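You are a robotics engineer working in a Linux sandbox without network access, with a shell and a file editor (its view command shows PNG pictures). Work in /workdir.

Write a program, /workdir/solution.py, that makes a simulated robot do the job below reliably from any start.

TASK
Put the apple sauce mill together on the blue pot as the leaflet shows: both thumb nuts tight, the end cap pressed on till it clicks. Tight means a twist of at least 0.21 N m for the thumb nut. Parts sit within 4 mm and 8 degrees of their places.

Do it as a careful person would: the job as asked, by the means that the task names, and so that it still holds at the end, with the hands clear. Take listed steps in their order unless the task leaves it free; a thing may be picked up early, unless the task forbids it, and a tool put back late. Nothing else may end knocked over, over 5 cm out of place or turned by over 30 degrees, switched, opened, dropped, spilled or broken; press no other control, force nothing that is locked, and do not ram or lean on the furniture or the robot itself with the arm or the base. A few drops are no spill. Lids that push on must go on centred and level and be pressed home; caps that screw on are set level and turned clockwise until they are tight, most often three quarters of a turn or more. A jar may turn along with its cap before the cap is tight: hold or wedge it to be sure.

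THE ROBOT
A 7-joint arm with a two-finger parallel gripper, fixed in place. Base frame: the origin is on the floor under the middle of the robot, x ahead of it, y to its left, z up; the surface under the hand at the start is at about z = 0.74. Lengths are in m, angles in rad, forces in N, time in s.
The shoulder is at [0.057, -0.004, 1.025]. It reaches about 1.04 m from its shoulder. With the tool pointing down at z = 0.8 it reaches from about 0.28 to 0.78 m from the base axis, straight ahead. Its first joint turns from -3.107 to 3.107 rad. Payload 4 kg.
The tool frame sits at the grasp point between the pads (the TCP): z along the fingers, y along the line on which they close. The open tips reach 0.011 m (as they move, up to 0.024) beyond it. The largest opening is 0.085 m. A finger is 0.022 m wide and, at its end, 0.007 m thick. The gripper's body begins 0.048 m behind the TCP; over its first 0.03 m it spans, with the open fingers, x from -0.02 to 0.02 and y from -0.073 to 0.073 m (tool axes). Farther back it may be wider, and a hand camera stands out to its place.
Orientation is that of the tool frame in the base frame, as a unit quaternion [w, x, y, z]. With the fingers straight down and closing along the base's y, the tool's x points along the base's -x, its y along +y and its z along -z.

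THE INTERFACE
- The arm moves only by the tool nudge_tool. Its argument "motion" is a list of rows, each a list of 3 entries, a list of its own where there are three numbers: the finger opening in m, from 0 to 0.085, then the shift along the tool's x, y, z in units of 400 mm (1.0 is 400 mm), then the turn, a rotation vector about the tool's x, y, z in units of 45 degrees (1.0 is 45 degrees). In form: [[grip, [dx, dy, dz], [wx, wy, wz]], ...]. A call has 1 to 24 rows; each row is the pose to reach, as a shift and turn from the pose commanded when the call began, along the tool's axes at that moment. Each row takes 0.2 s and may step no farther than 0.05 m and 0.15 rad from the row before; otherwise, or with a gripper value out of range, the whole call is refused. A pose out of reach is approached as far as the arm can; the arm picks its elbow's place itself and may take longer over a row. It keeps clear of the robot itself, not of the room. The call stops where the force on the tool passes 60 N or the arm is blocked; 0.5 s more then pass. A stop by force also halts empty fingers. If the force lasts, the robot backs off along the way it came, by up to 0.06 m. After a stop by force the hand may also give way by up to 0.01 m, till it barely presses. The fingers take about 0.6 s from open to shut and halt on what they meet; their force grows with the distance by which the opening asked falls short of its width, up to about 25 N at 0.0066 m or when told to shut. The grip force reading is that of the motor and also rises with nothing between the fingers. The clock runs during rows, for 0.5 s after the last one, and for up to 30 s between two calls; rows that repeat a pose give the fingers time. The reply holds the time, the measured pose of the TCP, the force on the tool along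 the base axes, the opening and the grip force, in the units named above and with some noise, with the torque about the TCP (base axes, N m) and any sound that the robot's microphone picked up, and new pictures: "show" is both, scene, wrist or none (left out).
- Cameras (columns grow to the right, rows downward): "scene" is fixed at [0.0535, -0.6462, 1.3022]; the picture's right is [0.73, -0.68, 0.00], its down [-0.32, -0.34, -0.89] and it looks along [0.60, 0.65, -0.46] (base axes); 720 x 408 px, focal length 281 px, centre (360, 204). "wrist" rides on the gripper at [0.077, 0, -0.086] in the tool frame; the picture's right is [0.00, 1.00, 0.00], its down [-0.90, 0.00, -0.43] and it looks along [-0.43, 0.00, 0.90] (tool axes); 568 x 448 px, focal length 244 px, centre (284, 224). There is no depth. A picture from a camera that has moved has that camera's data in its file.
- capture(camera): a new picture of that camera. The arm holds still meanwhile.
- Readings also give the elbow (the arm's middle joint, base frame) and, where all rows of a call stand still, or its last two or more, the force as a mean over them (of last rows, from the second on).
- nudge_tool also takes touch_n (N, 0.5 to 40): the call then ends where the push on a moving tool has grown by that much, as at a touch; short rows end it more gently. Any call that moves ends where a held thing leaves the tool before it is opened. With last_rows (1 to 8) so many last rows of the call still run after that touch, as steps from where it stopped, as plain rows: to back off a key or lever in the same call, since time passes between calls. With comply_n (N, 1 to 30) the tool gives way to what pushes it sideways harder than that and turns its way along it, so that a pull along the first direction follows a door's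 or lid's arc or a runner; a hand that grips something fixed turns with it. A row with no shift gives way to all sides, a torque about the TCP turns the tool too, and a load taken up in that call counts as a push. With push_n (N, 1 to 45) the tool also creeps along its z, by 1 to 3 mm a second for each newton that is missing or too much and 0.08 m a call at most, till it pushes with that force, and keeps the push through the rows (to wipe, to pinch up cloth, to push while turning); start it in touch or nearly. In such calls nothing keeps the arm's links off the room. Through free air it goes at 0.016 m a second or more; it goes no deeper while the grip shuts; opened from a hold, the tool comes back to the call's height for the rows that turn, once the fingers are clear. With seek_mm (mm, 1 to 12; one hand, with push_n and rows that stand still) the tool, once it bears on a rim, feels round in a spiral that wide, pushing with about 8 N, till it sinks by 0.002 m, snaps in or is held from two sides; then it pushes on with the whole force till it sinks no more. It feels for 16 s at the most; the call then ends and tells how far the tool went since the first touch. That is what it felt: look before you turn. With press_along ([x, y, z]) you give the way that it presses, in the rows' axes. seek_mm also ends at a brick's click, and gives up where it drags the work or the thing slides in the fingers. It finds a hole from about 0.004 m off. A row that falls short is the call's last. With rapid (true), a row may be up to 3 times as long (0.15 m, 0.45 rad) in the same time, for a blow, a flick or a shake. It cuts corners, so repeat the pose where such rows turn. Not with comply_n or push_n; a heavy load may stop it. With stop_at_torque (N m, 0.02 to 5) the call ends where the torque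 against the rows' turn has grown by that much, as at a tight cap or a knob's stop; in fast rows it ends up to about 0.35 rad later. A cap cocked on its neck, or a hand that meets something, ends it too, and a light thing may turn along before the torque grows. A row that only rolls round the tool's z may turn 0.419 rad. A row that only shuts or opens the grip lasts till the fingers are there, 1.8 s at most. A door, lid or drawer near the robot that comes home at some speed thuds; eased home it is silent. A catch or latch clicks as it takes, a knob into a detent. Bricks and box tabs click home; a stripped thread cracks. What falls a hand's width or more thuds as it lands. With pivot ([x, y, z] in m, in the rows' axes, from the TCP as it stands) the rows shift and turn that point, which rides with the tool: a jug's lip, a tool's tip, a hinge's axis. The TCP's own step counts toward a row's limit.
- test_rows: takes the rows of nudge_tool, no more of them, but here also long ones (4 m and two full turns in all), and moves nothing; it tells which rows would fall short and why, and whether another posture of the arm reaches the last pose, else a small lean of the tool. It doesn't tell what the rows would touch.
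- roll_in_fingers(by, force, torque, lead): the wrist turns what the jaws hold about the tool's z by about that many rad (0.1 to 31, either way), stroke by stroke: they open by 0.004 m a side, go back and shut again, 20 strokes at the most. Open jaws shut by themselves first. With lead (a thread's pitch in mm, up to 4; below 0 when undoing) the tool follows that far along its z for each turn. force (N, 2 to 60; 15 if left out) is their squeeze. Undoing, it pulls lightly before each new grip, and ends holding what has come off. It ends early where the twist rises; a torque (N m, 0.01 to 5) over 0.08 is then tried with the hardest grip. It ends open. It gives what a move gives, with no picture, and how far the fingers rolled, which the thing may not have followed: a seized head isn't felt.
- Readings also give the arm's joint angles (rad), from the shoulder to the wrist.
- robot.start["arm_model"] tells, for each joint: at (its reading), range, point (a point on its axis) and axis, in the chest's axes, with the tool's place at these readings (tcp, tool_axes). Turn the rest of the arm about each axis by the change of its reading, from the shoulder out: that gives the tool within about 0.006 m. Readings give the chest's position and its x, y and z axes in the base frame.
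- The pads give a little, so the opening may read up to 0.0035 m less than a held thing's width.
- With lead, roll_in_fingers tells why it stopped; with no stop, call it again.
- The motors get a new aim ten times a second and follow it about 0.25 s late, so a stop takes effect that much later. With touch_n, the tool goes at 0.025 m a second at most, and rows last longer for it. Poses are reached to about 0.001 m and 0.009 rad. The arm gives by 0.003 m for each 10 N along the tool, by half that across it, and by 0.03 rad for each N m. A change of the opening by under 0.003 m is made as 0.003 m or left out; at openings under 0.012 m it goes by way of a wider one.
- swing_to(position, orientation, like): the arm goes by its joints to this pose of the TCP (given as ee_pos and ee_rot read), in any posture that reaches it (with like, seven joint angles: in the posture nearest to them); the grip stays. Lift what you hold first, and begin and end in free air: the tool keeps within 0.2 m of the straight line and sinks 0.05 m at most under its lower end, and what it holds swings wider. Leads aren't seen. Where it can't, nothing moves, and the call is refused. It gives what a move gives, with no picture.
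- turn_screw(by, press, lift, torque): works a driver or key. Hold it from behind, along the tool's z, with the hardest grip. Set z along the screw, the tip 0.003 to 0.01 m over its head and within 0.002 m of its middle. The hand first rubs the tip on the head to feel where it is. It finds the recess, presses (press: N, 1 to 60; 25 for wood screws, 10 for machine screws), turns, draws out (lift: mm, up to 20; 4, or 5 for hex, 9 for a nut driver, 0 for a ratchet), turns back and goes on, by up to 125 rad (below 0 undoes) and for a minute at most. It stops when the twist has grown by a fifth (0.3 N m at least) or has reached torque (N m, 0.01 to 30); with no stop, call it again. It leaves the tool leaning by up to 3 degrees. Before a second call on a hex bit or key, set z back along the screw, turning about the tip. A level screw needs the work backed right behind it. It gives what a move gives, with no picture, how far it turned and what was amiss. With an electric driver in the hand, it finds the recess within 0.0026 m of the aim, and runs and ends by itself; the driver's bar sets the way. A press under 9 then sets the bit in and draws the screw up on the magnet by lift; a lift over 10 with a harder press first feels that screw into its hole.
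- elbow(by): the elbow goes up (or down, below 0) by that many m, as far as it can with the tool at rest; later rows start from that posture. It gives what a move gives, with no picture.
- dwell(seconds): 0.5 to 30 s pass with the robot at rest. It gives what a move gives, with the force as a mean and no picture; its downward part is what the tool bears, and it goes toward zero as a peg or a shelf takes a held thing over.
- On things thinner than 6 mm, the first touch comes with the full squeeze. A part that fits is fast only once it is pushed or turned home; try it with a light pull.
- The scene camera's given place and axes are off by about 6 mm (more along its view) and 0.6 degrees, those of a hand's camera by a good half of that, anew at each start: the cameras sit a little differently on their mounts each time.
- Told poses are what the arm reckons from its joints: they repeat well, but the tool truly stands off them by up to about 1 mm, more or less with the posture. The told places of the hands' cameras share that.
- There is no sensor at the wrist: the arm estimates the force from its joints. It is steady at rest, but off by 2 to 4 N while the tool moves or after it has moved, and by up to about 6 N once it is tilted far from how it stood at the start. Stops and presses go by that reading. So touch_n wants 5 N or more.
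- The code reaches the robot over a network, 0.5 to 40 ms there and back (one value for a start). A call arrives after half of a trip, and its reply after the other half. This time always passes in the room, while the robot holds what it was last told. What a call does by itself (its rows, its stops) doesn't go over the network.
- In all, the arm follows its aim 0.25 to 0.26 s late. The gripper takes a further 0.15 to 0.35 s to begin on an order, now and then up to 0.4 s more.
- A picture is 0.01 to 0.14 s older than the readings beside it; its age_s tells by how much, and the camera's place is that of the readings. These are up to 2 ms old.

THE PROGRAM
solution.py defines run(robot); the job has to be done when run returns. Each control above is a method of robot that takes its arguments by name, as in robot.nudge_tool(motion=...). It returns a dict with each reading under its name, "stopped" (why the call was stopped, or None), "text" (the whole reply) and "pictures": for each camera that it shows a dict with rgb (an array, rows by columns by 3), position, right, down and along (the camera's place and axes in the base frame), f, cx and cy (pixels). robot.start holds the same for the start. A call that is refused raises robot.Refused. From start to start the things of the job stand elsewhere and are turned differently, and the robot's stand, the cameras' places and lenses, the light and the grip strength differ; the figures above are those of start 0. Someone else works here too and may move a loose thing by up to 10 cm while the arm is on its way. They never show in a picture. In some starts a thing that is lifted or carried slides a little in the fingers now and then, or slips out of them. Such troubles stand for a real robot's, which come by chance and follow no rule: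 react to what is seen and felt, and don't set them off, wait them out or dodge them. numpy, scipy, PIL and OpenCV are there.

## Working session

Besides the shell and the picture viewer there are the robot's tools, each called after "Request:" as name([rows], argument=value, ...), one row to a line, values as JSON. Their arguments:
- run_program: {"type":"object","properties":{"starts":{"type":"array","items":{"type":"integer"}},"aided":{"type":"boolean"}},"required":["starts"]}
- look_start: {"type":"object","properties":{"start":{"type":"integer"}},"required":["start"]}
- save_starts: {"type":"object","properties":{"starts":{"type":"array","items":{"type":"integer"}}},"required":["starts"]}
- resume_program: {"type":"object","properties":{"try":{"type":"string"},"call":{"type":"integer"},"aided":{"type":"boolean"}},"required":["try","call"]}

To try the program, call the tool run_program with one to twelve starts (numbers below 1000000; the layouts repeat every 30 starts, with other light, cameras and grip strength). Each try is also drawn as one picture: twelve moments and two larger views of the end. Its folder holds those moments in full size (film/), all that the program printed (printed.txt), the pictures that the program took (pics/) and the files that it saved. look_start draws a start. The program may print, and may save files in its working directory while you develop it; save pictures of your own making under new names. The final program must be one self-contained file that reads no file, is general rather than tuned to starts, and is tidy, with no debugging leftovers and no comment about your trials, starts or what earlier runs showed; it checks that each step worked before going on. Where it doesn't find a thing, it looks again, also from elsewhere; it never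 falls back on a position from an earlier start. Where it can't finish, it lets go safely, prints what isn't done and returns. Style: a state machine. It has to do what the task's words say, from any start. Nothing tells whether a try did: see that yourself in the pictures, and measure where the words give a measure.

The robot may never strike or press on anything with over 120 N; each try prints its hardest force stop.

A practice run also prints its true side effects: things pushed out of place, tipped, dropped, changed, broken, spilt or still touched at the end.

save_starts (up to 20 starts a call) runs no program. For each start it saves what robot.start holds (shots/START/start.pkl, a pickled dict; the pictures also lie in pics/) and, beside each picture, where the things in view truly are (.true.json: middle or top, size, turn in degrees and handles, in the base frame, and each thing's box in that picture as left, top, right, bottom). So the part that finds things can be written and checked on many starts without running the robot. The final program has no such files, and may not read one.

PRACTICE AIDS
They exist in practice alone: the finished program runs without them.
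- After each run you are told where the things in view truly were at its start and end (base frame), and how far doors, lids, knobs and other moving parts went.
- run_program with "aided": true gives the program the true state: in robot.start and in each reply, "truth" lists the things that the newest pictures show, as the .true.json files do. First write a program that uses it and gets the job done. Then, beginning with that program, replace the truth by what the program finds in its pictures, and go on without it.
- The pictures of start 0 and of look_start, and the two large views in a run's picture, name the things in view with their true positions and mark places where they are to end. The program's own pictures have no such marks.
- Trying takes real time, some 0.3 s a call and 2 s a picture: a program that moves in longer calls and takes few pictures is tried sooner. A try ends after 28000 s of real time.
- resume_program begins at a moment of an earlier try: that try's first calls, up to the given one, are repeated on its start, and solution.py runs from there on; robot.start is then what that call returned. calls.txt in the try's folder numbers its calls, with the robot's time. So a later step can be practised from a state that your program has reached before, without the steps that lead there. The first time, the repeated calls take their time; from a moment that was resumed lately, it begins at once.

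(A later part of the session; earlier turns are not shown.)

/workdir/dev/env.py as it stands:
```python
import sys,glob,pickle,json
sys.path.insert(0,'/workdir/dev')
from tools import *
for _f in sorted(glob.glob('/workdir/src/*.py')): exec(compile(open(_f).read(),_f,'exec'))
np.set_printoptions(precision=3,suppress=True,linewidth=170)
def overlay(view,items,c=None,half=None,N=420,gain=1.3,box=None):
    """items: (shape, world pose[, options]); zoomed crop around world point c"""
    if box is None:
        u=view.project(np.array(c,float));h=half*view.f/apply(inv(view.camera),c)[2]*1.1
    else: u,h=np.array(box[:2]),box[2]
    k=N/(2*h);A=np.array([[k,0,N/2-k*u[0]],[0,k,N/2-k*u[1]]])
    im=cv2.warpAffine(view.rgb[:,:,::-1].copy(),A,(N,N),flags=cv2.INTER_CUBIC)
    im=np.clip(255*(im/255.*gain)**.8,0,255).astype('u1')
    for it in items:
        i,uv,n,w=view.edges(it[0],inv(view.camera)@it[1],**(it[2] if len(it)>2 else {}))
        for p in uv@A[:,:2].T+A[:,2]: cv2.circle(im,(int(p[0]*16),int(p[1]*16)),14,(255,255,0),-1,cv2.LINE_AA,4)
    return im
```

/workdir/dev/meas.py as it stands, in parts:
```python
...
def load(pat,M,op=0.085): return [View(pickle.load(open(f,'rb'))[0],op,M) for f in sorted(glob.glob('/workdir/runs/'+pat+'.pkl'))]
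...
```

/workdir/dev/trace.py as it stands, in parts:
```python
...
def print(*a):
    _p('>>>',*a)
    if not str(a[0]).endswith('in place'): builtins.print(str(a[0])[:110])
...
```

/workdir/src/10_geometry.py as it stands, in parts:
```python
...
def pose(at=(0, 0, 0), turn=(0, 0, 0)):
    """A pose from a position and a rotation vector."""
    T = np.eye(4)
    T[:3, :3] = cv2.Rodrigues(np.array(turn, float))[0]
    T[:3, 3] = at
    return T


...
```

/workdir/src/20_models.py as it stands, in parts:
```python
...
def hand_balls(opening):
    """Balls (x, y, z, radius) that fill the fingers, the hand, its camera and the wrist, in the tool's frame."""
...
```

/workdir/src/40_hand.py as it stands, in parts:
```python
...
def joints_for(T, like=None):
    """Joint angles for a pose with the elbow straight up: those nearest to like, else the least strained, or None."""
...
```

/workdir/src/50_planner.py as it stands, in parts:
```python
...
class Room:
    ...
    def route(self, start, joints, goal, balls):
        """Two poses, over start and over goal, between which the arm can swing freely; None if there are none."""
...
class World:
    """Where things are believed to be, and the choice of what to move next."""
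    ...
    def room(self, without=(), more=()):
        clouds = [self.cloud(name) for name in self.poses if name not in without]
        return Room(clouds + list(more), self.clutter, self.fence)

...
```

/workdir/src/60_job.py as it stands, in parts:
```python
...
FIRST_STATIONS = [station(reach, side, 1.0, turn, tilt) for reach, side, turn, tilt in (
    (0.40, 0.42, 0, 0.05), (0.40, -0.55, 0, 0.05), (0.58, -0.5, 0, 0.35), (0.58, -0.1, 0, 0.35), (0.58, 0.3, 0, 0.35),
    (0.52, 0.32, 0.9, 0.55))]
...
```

```bash
cd /workdir && cat src/30_vision.py src/35_finder.py; cat dev/trace.py dev/fast.py dev/log.sh dev/build.sh dev/v.py
```

```text
# ---------------------------------------------------------------- pictures

def rigid(position, x, y, z):
    u, _, vt = np.linalg.svd(np.stack([x, y, z], axis=1))
    T = np.eye(4)
    T[:3, :3], T[:3, 3] = u @ vt, position
    return T


def sample(image, uv, mode=cv2.INTER_LINEAR):
    """The image's values at an array of pixel positions; zero outside."""
    flat = uv.reshape(-1, 2).astype(np.float32)
    padded = np.zeros((-(-max(len(flat), 1) // 1024) * 1024, 2), np.float32)
    padded[:len(flat)] = flat
    out = cv2.remap(image, padded.reshape(-1, 1024, 2), None, mode)
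    return out.reshape(len(padded), -1)[:len(flat)].reshape(uv.shape[:-1] + image.shape[2:])


class View:
    """A picture of the hand's camera, with the pose it was taken from and its colour gradients."""

    def __init__(self, picture, opening, mount):
        self.rgb = picture["rgb"]
        self.f = picture["f"]
        self.centre = np.array([picture["cx"], picture["cy"]], np.float32) - 0.5
        self.told = rigid(*(picture[k] for k in ("position", "right", "down", "along")))
        self.opening = opening
        self.remount(mount)
        smooth = cv2.GaussianBlur(self.rgb.astype(np.float32), (0, 0), 0.7)
        level = cv2.GaussianBlur(smooth.mean(axis=2), (0, 0), 3)[..., None] + 25
        self.gx = cv2.Scharr(smooth, cv2.CV_32F, 1, 0, scale=1 / 32) / level
        self.gy = cv2.Scharr(smooth, cv2.CV_32F, 0, 1, scale=1 / 32) / level
        self.grain = float(np.median(np.linalg.norm(self.gx[:250], axis=2)))

    @cached_property
    def tensor(self):
        """At each pixel: cosine and sine of twice the angle of an edge's normal, and the edge's strength."""
        xx, yy, xy = ((a * b).sum(axis=2) for a, b in ((self.gx, self.gx), (self.gy, self.gy), (self.gx, self.gy)))
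        return np.dstack([xx - yy, 2 * xy, xx + yy]) / (xx + yy + (2.5 * self.grain + 0.015) ** 2)[..., None]

    @cached_property
    def paints(self):
        return {name: np.round(255 * match).astype(np.uint8) for name, match in paints_of(self).items()}

    def remount(self, mount):
        """Takes on a correction of the camera's told place on the hand."""
        self.camera = self.told @ mount
        self.free = self.clear_of_hand(mount)
        self.open = self.free.astype(np.float32) / 255
        self.fields = {}

    def edge_field(self, blur):
        """The direction of the edges within about blur of each pixel."""
        level = int(np.clip(np.round(2 * np.log2(max(blur, 1))), 0, 6))
        if level not in self.fields:
            blur = 2 ** (level / 2)
            field = cv2.GaussianBlur(self.tensor[..., :2] * self.open[..., None], (0, 0), blur) * (0.7 + 0.5 * blur)
            self.fields[level] = field / np.maximum(np.linalg.norm(field, axis=2, keepdims=True), 1)
        return self.fields[level]

    def hide(self, shape, T):
        """Leaves what a known thing covers out of later searches."""
        mask = np.ones_like(self.open)
        for corners in np.round(self.project(apply(T, shape.triangles))).clip(-2000, 2000).astype(np.int32):
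            cv2.fillConvexPoly(mask, corners, 0)
        self.open *= cv2.erode(mask, np.ones((5, 5), np.uint8))
        self.fields = {}

    def clear_of_hand(self, mount):
        mask = np.full(self.rgb.shape[:2], 255, np.uint8)
        for hull in hand_hulls(self.opening):
            corners = self.pixels(apply(inv(CAMERA @ mount), hull))
            cv2.fillConvexPoly(mask, cv2.convexHull(np.round(corners).astype(np.int32)), 0)
        return cv2.erode(mask, np.ones((5, 5), np.uint8), borderValue=0)

    def pixels(self, points):
        """Pixel positions of points in the camera's frame."""
        return points[..., :2] * (float(self.f) / np.maximum(points[..., 2:], 0.005)) + self.centre

    def project(self, points):
        return self.pixels(apply(inv(self.camera), points))

    def on_level(self, uv, z):
        """Where the rays through pixels meet a level plane."""
        rays = np.concatenate([(uv - self.centre) / self.f, np.ones(uv.shape[:-1] + (1,))], axis=-1)
        rays = rays @ self.camera[:3, :3].T
        return self.camera[:3, 3] + rays * (z - self.camera[2, 3]) / np.minimum(rays[..., 2:], -1e-3)

    def edges(self, shape, T, cover=None, masked=True):
        """The pieces of a shape at T (camera frame) that show: indices, pixels, normals and weights."""
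        index = shape.outline(inv(T)[:3, 3])
        points = apply(T, shape.point[index])
        uv = self.pixels(points)
        seen = sample(self.free if masked else np.ones_like(self.free), uv, cv2.INTER_NEAREST) > 0
        triangles = apply(T, shape.triangles)
        if cover is not None:
            triangles = np.concatenate([triangles, apply(inv(self.camera), cover)])
        seen[seen] = ~covered(points[seen], triangles)
        index, points, uv = index[seen], points[seen], uv[seen]
        along = self.pixels(points + shape.tangent[index] @ T[:3, :3].T * shape.length[index, None]) - uv
        weight = shape.weight[index] * np.minimum(np.linalg.norm(along, axis=1), 4) / 4
        return index, uv, unit(along[:, ::-1] * [1, -1]), weight

    def nearest_edges(self, uv, normal, reach):
        """For each pixel, how far along its normal the likeliest edge lies, and how clear it is (0 to 1)."""
        steps = np.arange(-np.ceil(4 * reach + 2), np.ceil(4 * reach + 2) + 1) / 2
        spots = uv[:, None] + steps[:, None] * normal[:, None]
        gx, gy = sample(self.gx, spots, cv2.INTER_CUBIC), sample(self.gy, spots, cv2.INTER_CUBIC)
        nx, ny = normal[:, None, :1], normal[:, None, 1:]
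        across, along = np.linalg.norm(gx * nx + gy * ny, axis=2), np.linalg.norm(gx * ny - gy * nx, axis=2)
        before, here, after = across[:, :-2], across[:, 1:-1], across[:, 2:]
        clear = here ** 2 / (here ** 2 + 6 * along[:, 1:-1] ** 2 + (2 * self.grain + 0.008) ** 2)
        clear *= (here > before) & (here >= after)
        offset = steps[1:-1] + 0.25 * (after - before) / np.maximum(2 * here - before - after, 1e-9)
        best = np.argmax(clear * here ** 0.3 * np.exp(-0.5 * (offset / reach) ** 2), axis=1)[:, None]
        clear = np.take_along_axis(clear, best, 1)[:, 0]
        return np.take_along_axis(offset, best, 1)[:, 0] * (clear > 0), clear


def adjust(sights, spread, reaches, start=None):
    """Finds the numbers x that lay the shapes' edges on those of the pictures.

    sights(x) lists (view, shape, pose in the camera's frame, options of View.edges); spread is how far each
    number may stray from 0. Gives x, the share of the edges that were met, and x's standard errors.
    """
    spread = np.asarray(spread, float)
    x = np.zeros(len(spread)) if start is None else start / spread
    share, normal_matrix = 0.0, np.eye(len(x))
    for reach in reaches:
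        now = sights(x * spread)
        nudged = [sights((x + 0.01 * e) * spread) for e in np.eye(len(x))]
        rows = []
        for k, (view, shape, T, options) in enumerate(now):
            index, uv, normal, weight = view.edges(shape, T, **options)
            slopes = [((view.pixels(apply(s[k][2], s[k][1].point[index])) - uv) * normal).sum(1) / 0.01
                      for s in nudged]
            rows.append(np.column_stack([weight, *view.nearest_edges(uv, normal, reach), *slopes]))
        rows = np.concatenate(rows)
        weight, offset, clear, J = rows[:, 0], rows[:, 1], rows[:, 2], rows[:, 3:]
        step = np.zeros(len(x))
        for _ in range(5):
            w = weight * clear / (1 + ((offset - J @ step) / (0.6 * reach)) ** 2) ** 2 / (0.3 + 0.4 * reach) ** 2
            normal_matrix = J.T @ (J * w[:, None]) + np.eye(len(x))
            step = np.linalg.solve(normal_matrix, J.T @ (w * offset) - x)
        x = x + step
        share = (weight * clear * np.exp(-0.5 * ((offset - J @ step) / 0.8) ** 2)).sum() / (weight.sum() + 3)
    return x * spread, float(share), np.sqrt(np.diag(np.linalg.inv(normal_matrix))) * spread


# ---------------------------------------------------------------- finding parts

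def ramp(value, none, full):
    return np.clip((value - none) / (full - none), 0, 1)


def paints_of(view):
    """For each paint, how well each pixel matches it; colours are taken relative to the table's."""
    image = np.log(cv2.GaussianBlur(view.rgb.astype(np.float32), (0, 0), 1) + 8)
    image -= np.median(image[view.free > 0], axis=0)
    red, blue, light = image[..., 0] - image[..., 1], image[..., 2] - image[..., 1], image.mean(axis=2)
    busy = cv2.dilate(view.tensor[..., 2], np.ones((5, 5), np.uint8))
    return {
        "red": ramp(red, 0.3, 0.55),
        "blue": ramp(blue - red, 0.25, 0.5),
        "green": ramp(-red - blue, 0.45, 0.8) * ramp(-red, 0.1, 0.3),
        "yellow": ramp(-blue, 0.35, 0.6) * ramp(red, 0, 0.08) * ramp(light, -1.1, -0.8),
        "wood": ramp(-blue, 0.1, 0.2) * ramp(red, 0.06, 0.13) * ramp(red, 0.6, 0.4),
        "black": ramp(-light, 0.45, 0.85) * ramp(np.abs(red), 0.35, 0.2),
        "steel": ramp(busy, 0.2, 0.5) * ramp(np.abs(red), 0.25, 0.12) * ramp(np.abs(blue - 0.05), 0.3, 0.2),
    }


def seen_from(view, poses):
    return (inv(view.camera) @ poses).astype(np.float32)


def paint_rating(views, kind, poses, count=None):
    """How well the part's spots show their paints at each pose (0 to 1)."""
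    total, seen = np.zeros((2, len(poses)))
    for view in views:
        C = seen_from(view, poses)
        for paint, spot in list(zip(kind.paints, kind.spots.astype(np.float32)))[:count]:
            uv = view.pixels(C[:, :3, :3] @ spot + C[:, :3, 3])
            free = sample(view.open, uv, cv2.INTER_NEAREST)
            total += sample(view.paints[paint], uv, cv2.INTER_NEAREST) * free / 255
            seen += free
    return total / (seen + 0.2 * len(kind.paints[:count]))


def edge_rating(views, kind, poses, slack, every=1):
    """How well the pictures' edges run along the part's at each pose, give or take slack (m)."""
    total, seen = np.zeros((2, len(poses)))
    for view in views:
        C = seen_from(view, poses)
        middle = C[:, :3, :3] @ kind.middle.astype(np.float32) + C[:, :3, 3]
        off = np.abs(view.pixels(middle) - view.centre) - kind.size * view.f / np.maximum(middle[:, 2:], 0.05)
        near = np.flatnonzero((off < view.centre).all(axis=1))
        if not len(near):
            continue
        C, middle = C[near], middle[near]
        back = C[:, :3, :3].transpose(0, 2, 1)
        sketch = kind.sketches[np.argmax(-(back @ middle[..., None])[..., 0] @ SIDES.T, axis=1), :, ::every]
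        points, tangents = sketch[:, 0] @ back + C[:, None, :3, 3], sketch[:, 1] @ back
        du, dv = (tangents[..., i] * points[..., 2] - points[..., i] * tangents[..., 2] for i in (0, 1))
        uv = view.pixels(points)
        field = sample(view.edge_field(slack * view.f / np.median(middle[:, 2])), uv)
        free = sample(view.open, uv, cv2.INTER_NEAREST)
        along = (field[..., 0] * (dv * dv - du * du) - field[..., 1] * 2 * du * dv) / (du * du + dv * dv + 1e-12)
        total[near] += (along * free).mean(axis=1)
        seen[near] += free.mean(axis=1)
    return total / (seen + 0.7)


def rating(views, kind, poses, slack):
    """Paints and edges together; of many poses only the promising ones are rated in full."""
    paint = ramp(paint_rating(views, kind, poses), 0.1, 0.7)
    good = np.flatnonzero(paint > min(0.8, 0.5 * paint.max(initial=0)))
    if len(good) > 8000:
        rough = [edge_rating(views, kind, poses[part], slack, 4) for part in np.array_split(good, len(good) // 8000)]
        good = good[np.argsort(-np.concatenate(rough))[:8000]]
    out = np.zeros(len(poses))
    out[good] = edge_rating(views, kind, poses[good], slack) * paint[good]
    return out


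def best_few(kind, poses, scores, count, apart):
    """The best poses, no two of them closer than apart."""
    order = np.argsort(-scores)[:3000]
    order = order[scores[order] > 0]
    marks = kind.spots[[0, -1] if kind.period else [0]]
    where = (poses[order, None, :3, :3] @ marks[..., None])[..., 0] + poses[order, None, :3, 3]
    chosen, left = [], np.arange(len(order))
    while len(left) and len(chosen) < count:
        chosen.append(order[left[0]])
        left = left[np.linalg.norm(where[left] - where[left[0]], axis=2).max(axis=1) > apart]
    return poses[chosen]


def freedom(kind, T):
    """Which of the three shifts and three turns are open to a part that lies like this."""
    if kind.name == "rotor" or lean_of(T) > 0.1:
        return np.ones(6)
    return np.array([1, 1, 0, 0, 0, kind.period > 0], float)


def jittered(kind, poses, step, count, random):
    x = random.normal(size=(len(poses), count, 6)) * np.array([freedom(kind, T) for T in poses])[:, None]
    x[:, 0] = 0
    out = np.repeat(poses, count, axis=0)
    x = x.reshape(-1, 6) * step
    middle = out[:, :3, :3] @ kind.middle + out[:, :3, 3]
    out[:, :3, :3] = Rotation.from_rotvec(x[:, 3:] / kind.size).as_matrix() @ out[:, :3, :3]
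    out[:, :3, 3] = middle + x[:, :3] - out[:, :3, :3] @ kind.middle
    return out


def first_guesses(views, kind, rest, area, level, step):
    """Poses all over an area of the table at which the part's first spot shows its paint."""
    x, y = np.meshgrid(*(np.arange(low, high, step) for low, high in area))
    cells = np.c_[x.ravel(), y.ravel(), np.full(x.size, level)]
    rest = moved(rest, -apply(rest, kind.spots[0]) * [1, 1, 0])
    poses = np.tile(rest, (len(cells), 1, 1))
    poses[:, :3, 3] += cells
    cells = cells[paint_rating(views, kind, poses, 1) > 0.4]
    arm = np.linalg.norm(apply(rest, kind.shape.point)[:, :2], axis=1).max()
    turns = pieces(2 * np.pi * arm / (2 * step)) if kind.period or lean_of(rest) > 0.1 else 1
    poses = np.tile([rot_z(2 * np.pi * k / turns) @ rest for k in range(turns)], (len(cells), 1, 1))
    poses[:, :3, 3] += np.repeat(cells, turns, axis=0)
    return poses


def fitted(views, kind, T, spread=0.002, free=None, reaches=(3, 2, 1.5, 1, 0.7), **options):
    """The pose near T that lays the part on the pictures' edges, and the share of its edges that are met."""
    free = freedom(kind, T) if free is None else np.array(free, float)
    spreads = free * spread / np.repeat([1, kind.size], 3)
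    open_ = np.flatnonzero(free)

    def placed(x):
        full = np.zeros(6)
        full[open_] = x
        return moved(T @ pose(kind.middle), full[:3], full[3:]) @ pose(-kind.middle)

    def sights(x):
        P = placed(x)
        return [(view, kind.shape, inv(view.camera) @ P, options) for view in views]

    x, share, _ = adjust(sights, spreads[open_], reaches)
    return placed(x), share


def search(views, kind, area, levels=(TABLE,)):
    """The likeliest pose of a part in an area ((x from, to), (y from, to)), and how sure it is; or None and 0."""
    random = np.random.default_rng(0)
    step = float(np.clip(kind.size / 8, 0.004, 0.012))
    poses = [first_guesses(views, kind, rest, area, level, step) for rest in kind.rests for level in levels]
    poses = np.concatenate([best_few(kind, p, rating(views, kind, p, step / 2), 25, 1.5 * step) for p in poses])
    for scale, keep in ((0.5, 30), (0.4, 16), (0.3, 8), (0.2, 3)):
        if len(poses):
            poses = jittered(kind, poses, scale * step, 100, random)
            poses = best_few(kind, poses, rating(views, kind, poses, scale * step * 0.7), keep, step)
    return max((confirmed(views, kind, T) for T in poses), key=lambda found: found[1], default=(None, 0.0))


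def confirmed(views, kind, T, **options):
    """The pose of a part that lies about T, and how sure it is that the part is there (0 to 1)."""
    T, share = fitted(views, kind, T, **options)
    return T, float(np.sqrt(share * max(rating(views, kind, T[None], 0.001)[0], 0)))


def calibrated(views, things):
    """The correction of the camera's place on the hand under which all pictures agree on (shape, pose) things."""
    def sights(x):
        mount = pose(x[:3], x[3:6])
        poses = [moved(T, (*p[:2], 0), p[2] * UP) for (_, T), p in zip(things, x[6:].reshape(-1, 3))]
        return [(view, shape, inv(view.told @ mount) @ T, {}) for view in views for (shape, _), T in zip(things, poses)]

    spread = [0.004] * 3 + [0.008] * 3 + [0.004, 0.004, 0.03] * len(things)
    x, share, _ = adjust(sights, spread, (8, 5, 3, 2, 1.5, 1, 0.7))
    return pose(x[:3], x[3:6]), share


def held_pose(view, shape, taken, last):
    """A held part's pose in the tool's frame, given how it was taken and last seen, and the share of edges met."""
    pads = shift(z=0.016)
    eye = inv(view.camera) @ view.told @ inv(CAMERA)

    def placed(x):
        return pads @ pose(x[:3], x[3:]) @ inv(pads) @ taken

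    def fit(start, spread, reaches):
        x, share, _ = adjust(lambda x: [(view, shape, eye @ placed(x), {})], spread, reaches, start)
        return placed(x), share

    change = inv(pads) @ last @ inv(taken) @ pads
    start = np.r_[change[:3, 3], turn_between(np.eye(4), change)]
    spread = np.maximum((0.001, 0.0006, 0.003, 0.012, 0.03, 0.012), np.abs(start))
    T, share = fit(start, spread, (6, 4, 3, 2, 1.5, 1, 0.7))
    if share < 0.45:
        for slide, swing in ((0.005, 0), (0.01, 0), (0.002, 0.15), (0.002, -0.15), (0.003, 0.35), (0.003, -0.35)):
            other = fit(np.array([0, 0, slide, 0, swing, 0]), (0.002, 0.001, 0.008, 0.02, 0.3, 0.02), (8, 5, 3, 2, 1.5, 1, 0.7))
            if other[1] > share + 0.06:
                T, share = other
    return T, share


def clutter_in(views, area):
    """Points of the wooden and black things that stand about: places that show so in every picture."""
    x, y, z = np.meshgrid(*(np.arange(low, high, 0.008) for low, high in area),
                          TABLE + np.arange(0.012, 0.14, 0.01), indexing="ij")
    points = np.stack([x, y, z], axis=-1).astype(np.float32)
    shown, seen = np.zeros((2,) + x.shape)
    for view in views:
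        uv = view.project(points)
        free = sample(view.open, uv, cv2.INTER_NEAREST)
        foreign = (view.paints["wood"] > 150) | (view.paints["black"] > 225)
        shown += free * sample(cv2.dilate(foreign.astype(np.uint8), np.ones((3, 3), np.uint8)), uv, cv2.INTER_NEAREST)
        seen += free
    solid = (seen >= 2) & (shown >= seen)
    solid[..., 1:] = np.logical_and.accumulate(solid[..., 1:], axis=2)
    return points[solid].astype(float)


# ================= dev tracing
import time, pickle, sys, os
np.set_printoptions(precision=1,suppress=True,linewidth=200)
_NAMES={'mill pot':'pot','mill hopper':'hopper','sieve disc':'disc','mill rotor':'rotor','spacer sleeve':'sleeve','bridge bar':'bar','mill crank':'crank','thumb nut':'nut','end cap':'cap'}
_T={'clock':0,'n':0,'job':None,'pic':0,'truth':None}
import builtins
_log=open('log.txt','w',buffering=1)
def _p(*a): builtins.print('[%4.0f #%d]'%(_T['clock'],_T['n']),*a,file=_log)
def print(*a):
    _p('>>>',*a)
    if not str(a[0]).endswith('in place'): builtins.print(str(a[0])[:110])
_take=Hand.take
def take(self,r):
    _take(self,r);_T['clock']=r.get('clock',0);_T['n']+=1
    extra=[l for l in self.text.split('\n') if l and not l.startswith(('clock','ee_','ft_','wrist_t','grip_w','grasp_f','joint','elbow','chest'))]
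    if extra: _p('  TXT',' / '.join(extra)[:420],'| z%.1f F'%(self.tool[2,3]*1e3),self.force,'w%.1f'%(self.width*1e3))
Hand.take=take
_look=Hand.look
def look(self):
    o=self.robot.capture(camera='wrist');pc=o['pictures']['wrist'];_T['n']+=1
    view=View(pc,self.width,self.mount);self.bias=(view.told@inv(CAMERA))[:3,3]-self.reading[:3,3]
    j=_T['job'];_T['pic']+=1;_T['truth']=o.get('truth');view.id=_T['pic']
    pc=dict(pc);pc['rgb']=cv2.imencode('.png',pc['rgb'])[1]
    pickle.dump(dict(pc=pc,tool=self.tool,width=self.width,mount=self.mount,truth=o.get('truth'),poses=dict(j.world.poses),fitted=list(j.world.fitted),held=j.held,move=j.move and (j.move.name,tuple(j.move.hold),j.move.goal,j.move.purpose),state=_T.get('state')),open('v%03d.pkl'%_T['pic'],'wb'))
    return view
Hand.look=look
def _wrap(name):
    f=getattr(Job,name)
    def g(self,*a,**k):
        _T['job']=self;_T['state']=name;t=time.process_time()
        if name not in('choose','grasp','carry','release','seat'): _p(name.upper(),self.move.name if self.move and name in('approach',) else '')
        r=f(self,*a,**k)
        if name=='choose' and r==self.approach:
            m=self.move;_p('MOVE',m.purpose,m.name,'pitch %.0f cost %.1f'%(np.degrees(m.hold.pitch),m.cost),'from',self.world.poses[m.name][:3,3]*1e3,'to',m.goal[:3,3]*1e3)
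        if name=='survey':
            _p('  found',{k:(v[:3,3]*1e3).round().astype(int).tolist()+([round(np.degrees(lean_of(v)))] if lean_of(v)>.05 else []) for k,v in self.world.poses.items() if k not in self.world.fitted},'cpu %.0f'%(time.process_time()-t))
            pickle.dump(dict(self.world.__dict__,mount=self.hand.mount),open('world%03d.pk'%_T['pic'],'wb'))
        return r
    g.__name__=name;setattr(Job,name,g)
for _n in 'survey choose approach grasp drag carry set_down seat release tighten press recover finish give_up'.split(): _wrap(_n)
def _d(A,B): return np.r_[(B-A)[:3,3]*1e3,np.degrees(A[:3,:3]@turn_between(A,B))]
_fitted=fitted
_depth=[0]
def fitted(views,kind,T,*a,**k):
    r=_fitted(views,kind,T,*a,**k)
    if not _depth[0]: _p('  fit',kind.name,'v',views[-1].id,_d(T,r[0]),'share %.2f'%r[1])
    return r
_confirmed=confirmed
def confirmed(views,kind,T,**k):
    _depth[0]+=1;r=_confirmed(views,kind,T,**k);_depth[0]-=1
    if not _depth[0]: _p('  conf',kind.name,'v',views[-1].id,_d(T,r[0]),'sure %.2f'%r[1])
    return r
_search=search
def search(views,kind,*a,**k):
    _depth[0]+=1;r=_search(views,kind,*a,**k);_depth[0]-=1
    _p('  search',kind.name,'%.2f'%r[1],None if r[0] is None else r[0][:3,3]*1e3)
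    return r
_held=held_pose
def held_pose(view,shape,taken,last):
    r=_held(view,shape,taken,last);c=shift(z=-.016)@r[0]@inv(taken)@shift(z=.016)
    _p('  held v',view.id,_d(np.eye(4),c),'share %.2f w%.1f'%(r[1],view.opening*1e3));return r
_cal=calibrated
def calibrated(v,t):
    r=_cal(v,t);_p('  mount',np.r_[r[0][:3,3],turn_between(np.eye(4),r[0])]*1e3,'%.2f'%r[1]);return r
_mp=Job.mill_pose
def mill_pose(self,views,**k):
    r=_mp(self,views,**k);_p('  mill v',views[-1].id,_d(self.world.poses['pot'],r[0])[[0,1,5]],'share %.2f'%r[1]);return r
Job.mill_pose=mill_pose
_line=Hand.line
def line(self,goal,**k):
    r=_line(self,goal,**k);j=_T['job']
    if k.get('touch_n') and j and j.held is not None: _p('  lowered',(self.tool@j.held-j.move.goal)[:3,3]*1e3,'stop' if self.stopped else 'free')
    elif not self.stopped and distance(self.tool,goal)>.002 and k.get('rest',1): _p('  short by',(goal-self.tool)[:3,3]*1e3)
    return r
Hand.line=line
_swing=Hand.swing
def swing(self,goal,q):
    q0=self.joints.copy()
    try: r=_swing(self,goal,q)
    except Exception as e:
        _p('  swing refused',q0,q);raise
    if r and np.abs(self.joints-q).max()>.3: _p('  swing ended at',self.joints,'not',q)
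    return r
Hand.swing=swing

def _tighten(self):
    self.loose_nuts.pop(0);return self.choose
Job.tighten=_tighten
#!/bin/bash
# log.sh RUN_start  : compact log
grep -v "TXT mean force: [^/]*$" /workdir/runs/$1/log.txt | sed -E 's/the force on the tool changed by as much as was asked; the commanded pose now lies on the row.s line, as far along as the tool got/TOUCH/; s/mean force: [^/]*\/ //; s/ +/ /g; s/\[ /[/g' | cut -c1-${2:-200}
#!/bin/bash
# usage: build.sh [extra files appended]
cd /workdir && cat src/*.py "$@" > solution.py && python -c "import ast;ast.parse(open('solution.py').read())" && wc -l solution.py
exec(open('/workdir/dev/data.py').read())
def loadv(run,i):
    d=pickle.load(open(f'/workdir/runs/{run}/v{i:03d}.pkl','rb'));pc=dict(d['pc']);pc['rgb']=cv2.imdecode(pc['rgb'],1)
    v=View(pc,d['width'],d['mount']);v.id=i;d['view']=v;return d
def draw(d,zoom=1.0,marks=True,box=None):
    v=d['view'];im=bright(v.rgb);x0,y0,x1,y1=box or (0,0,568,448)
    im=cv2.resize(im[y0:y1,x0:x1],None,fx=zoom,fy=zoom,interpolation=cv2.INTER_CUBIC)
    P=dict(d['poses'])
    if d['held'] is not None: P[d['move'][0]]=d['tool']@d['held']
    for n,T in P.items() if marks else ():
        cov=[apply(U,SHAPES[kind_of(m)].triangles) for m,U in P.items() if m!=n and distance(U,T)<.2]
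        i,uv,_,w=v.edges(SHAPES[kind_of(n)],inv(v.camera)@T,cover=np.concatenate(cov) if cov else None)
        col=(0,255,255) if d['held'] is not None and n==d['move'][0] else (255,255,0)
        for p in ((uv-[x0,y0]+.5)*zoom-.5)[::2]: cv2.circle(im,(int(p[0]*16),int(p[1]*16)),10,col,-1,cv2.LINE_AA,4)
    cv2.putText(im,'%d %s'%(v.id,d['state']),(4,16),0,.55,(0,0,255),2);return im
if __name__=='__main__':
    ids=eval(sys.argv[2]);z=float(sys.argv[3]) if len(sys.argv)>3 else 1
    box=eval(sys.argv[5]) if len(sys.argv)>5 else None
    ims=[draw(loadv(sys.argv[1],i),z,len(sys.argv)<5 or sys.argv[4]=='1',box) for i in ids]
    cv2.imwrite('/workdir/pics/a.png',grid(ims,min(len(ims),max(1,1750//ims[0].shape[1]))))
```

```bash
cd /workdir; ls runs | tail -15; for s in 1 4; do dev/log.sh 021_start$s 200 | head -30; done
```

```text
020_start20
020_start23
020_start7
021_start0
021_start1
021_start10
021_start11
021_start2
021_start3
021_start4
021_start5
021_start6
021_start7
021_start8
021_start9
[0 #1] SURVEY 
[0 #1] >>> survey: no free way
[0 #1] RECOVER 
[3 #3] SURVEY 
[3 #3] >>> survey: no free way
[3 #3] RECOVER 
[5 #5] SURVEY 
[5 #5] >>> survey: no free way
[5 #5] RECOVER 
[8 #7] SURVEY 
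[8 #7] >>> survey: no free way
[8 #7] RECOVER 
[11 #9] SURVEY 
[11 #9] >>> survey: no free way
[11 #9] RECOVER 
[13 #11] SURVEY 
[13 #11] >>> survey: no free way
[13 #11] RECOVER 
[15 #13] TXT out of reach, approached as far as the arm can: row 3 (row 3: joint 6 at its end (1 is at the shoulder); short by 0.006 m and 0.0 rad) | z1230.6 F [-1.6 -0.6 0.5] w85.2
[15 #13] short by [0.3 -0.7 22.2]
[15 #13] SURVEY 
[15 #13] >>> survey: no free way
[15 #13] RECOVER 
[17 #15] TXT out of reach, approached as far as the arm can: row 1 (row 1: joint 6 at its end (1 is at the shoulder); short by 0.005 m and 0.0 rad) | z1234.0 F [-1.1 0.1 -0.8] w85.2
[17 #15] short by [0. 0.2 36.5]
[17 #15] SURVEY 
[17 #15] found {} cpu 0
[17 #15] GIVE_UP 
[17 #15] >>> not done: fit the hopper, fit the disc, fit the rotor, fit the sleeve, fit the bar, fit the first nut, fit the second nut, fit the crank, fit the cap
[0 #1] SURVEY 
[0 #1] >>> survey: no free way
[0 #1] RECOVER 
[2 #3] SURVEY 
[2 #3] >>> survey: no free way
[2 #3] RECOVER 
[5 #5] SURVEY 
[5 #5] >>> survey: no free way
[5 #5] RECOVER 
[8 #7] SURVEY 
[8 #7] >>> survey: no free way
[8 #7] RECOVER 
[11 #9] TXT out of reach, approached as far as the arm can: row 5 (row 5: joint 6 at its end (1 is at the shoulder); short by 0.004 m and 0.0 rad) | z1219.4 F [0.5 0. -2.2] w85.1
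[11 #9] short by [-0. 0.7 3.7]
[11 #9] SURVEY 
[11 #9] >>> survey: no free way
[11 #9] RECOVER 
[12 #11] TXT out of reach, approached as far as the arm can: row 1 (row 1: joint 6 at its end (1 is at the shoulder); short by 0.004 m and 0.0 rad) | z1223.7 F [0.5 -0.3 -3. ] w85.1
[12 #11] short by [1.2 0.4 35.9]
[12 #11] SURVEY 
[12 #11] >>> survey: no free way
[12 #11] RECOVER 
[14 #13] TXT out of reach, approached as far as the arm can: row 1 (row 1: joint 6 at its end (1 is at the shoulder); short by 0.007 m and 0.0 rad) | z1225.5 F [0. -0.2 -2.5] w85.1
[14 #13] short by [-0.3 -0.6 38. ]
[14 #13] SURVEY 
[14 #13] >>> survey: no free way
[14 #13] RECOVER 
[16 #15] TXT out of reach, approached as far as the arm can: row 1 (row 1: joint 6 at its end (1 is at the shoulder); short by 0.008 m and 0.0 rad) | z1228.4 F [-0.1 0.4 -2.5] w85.1
[16 #15] short by [0.3 0.5 37.3]
[16 #15] SURVEY 
```

```bash
cd /workdir && export OMP_NUM_THREADS=1 && cat dev/data.py && cat > dev/t1.py <<'E'
exec(open('/workdir/dev/data.py').read())
for s in range(20):
    st=pickle.load(open(f'/workdir/shots/{s}/start.pkl','rb'))
    q=np.array(st['joint angles']);print(s,np.round(q,2).tolist(),np.round(st['ee_pos'],3).tolist())
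    w,x,y,z=st['ee_rot'];T=pose(st['ee_pos'],Rotation.from_quat([x,y,z,w]).as_rotvec())
    print('   ',np.round(joints_for(T,q),2).tolist(),np.round(joints_for(FIRST_STATIONS[0]),2).tolist(),World().room().route(T,q,FIRST_STATIONS[0],hand_balls(.085)) is not None)
E
python dev/t1.py
```

```text
exec(open('/workdir/dev/env.py').read())
import os,time
NAMES={'mill pot':'pot','mill hopper':'hopper','sieve disc':'disc','mill rotor':'rotor','spacer sleeve':'sleeve','bridge bar':'bar','mill crank':'crank','thumb nut':'nut','end cap':'cap'}
def raw(s): return [pickle.load(open(f,'rb')) for f in sorted(glob.glob(f'/workdir/runs/01[789]_start{s}/*.pkl'))]
def truth_of(R):
    T={}
    for d in R:
        for t in d['truth']: T[(t['name'],tuple(np.round(t['centre'],2)))]=t
    return list(T.values())
def tpose(t):
    T=pose(t['centre'][:2]+[t['foot_top_z'][0]],(0,0,np.radians(t['yaw'])))
    return T@shift(-.032) if t['name']=='mill crank' else T
def bright(rgb): return np.clip(255*(rgb[:,:,::-1]/255.*1.2)**.8,0,255).astype('u1').copy()
0 [-0.67, 0.45, -1.12, 1.61, 0.41, 1.34, 2.64] [0.458, 0.036, 1.028]
    [0.09, 0.24, 0.0, 1.64, -0.0, 1.26, 3.05] [0.42, 0.23, 0.0, 1.75, 0.0, 1.11, -0.0] True
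1 [0.19, 0.48, -0.51, 1.4, 0.23, 1.32, 2.43] [0.475, 0.234, 1.013]
    [0.51, 0.43, 0.0, 1.42, -0.0, 1.3, 2.63] [0.42, 0.23, 0.0, 1.75, 0.0, 1.11, -0.0] False
2 [-0.02, 0.25, 0.64, 1.49, -0.15, 1.46, -2.47] [0.416, -0.196, 1.085]
    [-0.51, 0.23, -0.0, 1.47, -0.0, 1.44, -2.63] [0.42, 0.23, 0.0, 1.75, 0.0, 1.11, -0.0] True
3 [-0.58, 0.42, -1.15, 1.49, 0.38, 1.48, 2.57] [0.453, 0.078, 1.077]
    [0.2, 0.22, 0.0, 1.51, 0.0, 1.41, 2.95] [0.42, 0.23, 0.0, 1.75, 0.0, 1.11, -0.0] True
4 [0.68, 0.47, -0.07, 1.19, 0.03, 1.48, 2.4] [0.436, 0.331, 1.063]
    [0.72, 0.47, -0.0, 1.19, 0.0, 1.48, 2.42] [0.42, 0.23, 0.0, 1.75, 0.0, 1.11, -0.0] False
5 [0.27, 0.47, -0.41, 1.23, 0.18, 1.47, 2.48] [0.487, 0.241, 1.061]
    [0.51, 0.44, 0.0, 1.25, 0.0, 1.46, 2.63] [0.42, 0.23, 0.0, 1.75, 0.0, 1.11, -0.0] False
6 [-0.02, 0.22, 0.42, 1.52, -0.09, 1.41, -2.7] [0.44, -0.135, 1.075]
    [-0.34, 0.22, -0.0, 1.51, -0.0, 1.41, -2.8] [0.42, 0.23, 0.0, 1.75, 0.0, 1.11, -0.0] True
7 [0.85, 0.26, -0.09, 1.57, 0.02, 1.32, 2.2] [0.308, 0.326, 1.044]
    [0.92, 0.25, -0.0, 1.57, 0.0, 1.32, 2.22] [0.42, 0.23, 0.0, 1.75, 0.0, 1.11, -0.0] False
8 [-0.21, 0.37, -0.86, 1.61, 0.29, 1.3, 2.45] [0.431, 0.162, 1.026]
    [0.41, 0.25, 0.0, 1.63, -0.0, 1.26, 2.73] [0.42, 0.23, 0.0, 1.75, 0.0, 1.11, -0.0] True
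9 [-0.0, 0.37, 0.65, 1.47, -0.22, 1.38, -2.47] [0.462, -0.194, 1.045]
    [-0.45, 0.34, 0.0, 1.45, 0.0, 1.35, -2.69] [0.42, 0.23, 0.0, 1.75, 0.0, 1.11, -0.0] True
10 [0.76, 0.24, -0.01, 1.38, 0.0, 1.52, 2.37] [0.357, 0.289, 1.109]
    [0.77, 0.24, 0.0, 1.38, -0.0, 1.52, 2.37] [0.42, 0.23, 0.0, 1.75, 0.0, 1.11, -0.0] False
11 [-0.53, 0.43, -1.16, 1.5, 0.39, 1.48, 2.51] [0.45, 0.096, 1.073]
    [0.24, 0.22, -0.0, 1.52, 0.0, 1.4, 2.9] [0.42, 0.23, 0.0, 1.75, 0.0, 1.11, -0.0] True
12 [0.11, 0.5, 0.71, 1.41, -0.33, 1.35, -2.53] [0.52, -0.156, 1.011]
    [-0.33, 0.45, 0.0, 1.39, 0.0, 1.3, -2.81] [0.42, 0.23, 0.0, 1.75, 0.0, 1.11, -0.0] True
13 [0.1, 0.26, -0.52, 1.4, 0.13, 1.52, 2.53] [0.419, 0.189, 1.107]
    [0.49, 0.22, -0.0, 1.41, -0.0, 1.51, 2.66] [0.42, 0.23, 0.0, 1.75, 0.0, 1.11, -0.0] False
14 [2.24, -0.86, 1.33, 1.62, 0.84, 1.72, 2.27] [0.46, -0.0, 1.046]
    [-0.0, 0.23, 0.0, 1.6, -0.0, 1.32, 3.14] [0.42, 0.23, 0.0, 1.75, 0.0, 1.11, -0.0] True
15 [0.98, 0.06, 0.0, 1.58, -0.0, 1.5, 2.16] [0.247, 0.284, 1.113]
    [0.99, 0.06, 0.0, 1.58, -0.0, 1.5, 2.16] [0.42, 0.23, 0.0, 1.75, 0.0, 1.11, -0.0] False
16 [0.92, 0.3, -0.04, 1.58, 0.01, 1.26, 2.18] [0.306, 0.344, 1.021]
    [0.95, 0.3, -0.0, 1.59, 0.0, 1.26, 2.19] [0.42, 0.23, 0.0, 1.75, 0.0, 1.11, -0.0] False
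17 [0.1, 0.27, -0.55, 1.43, 0.14, 1.48, 2.49] [0.414, 0.2, 1.096]
    [0.51, 0.22, -0.0, 1.44, 0.0, 1.48, 2.63] [0.42, 0.23, 0.0, 1.75, 0.0, 1.11, -0.0] False
18 [0.28, 0.42, 0.86, 1.46, -0.31, 1.41, -2.56] [0.491, -0.126, 1.046]
    [-0.28, 0.34, 0.0, 1.44, 0.0, 1.36, -2.86] [0.42, 0.23, 0.0, 1.75, 0.0, 1.11, -0.0] True
19 [-0.46, 0.38, -1.1, 1.37, 0.34, 1.59, 2.54] [0.447, 0.108, 1.117]
    [0.27, 0.21, -0.0, 1.39, 0.0, 1.54, 2.87] [0.42, 0.23, 0.0, 1.75, 0.0, 1.11, -0.0] True
```

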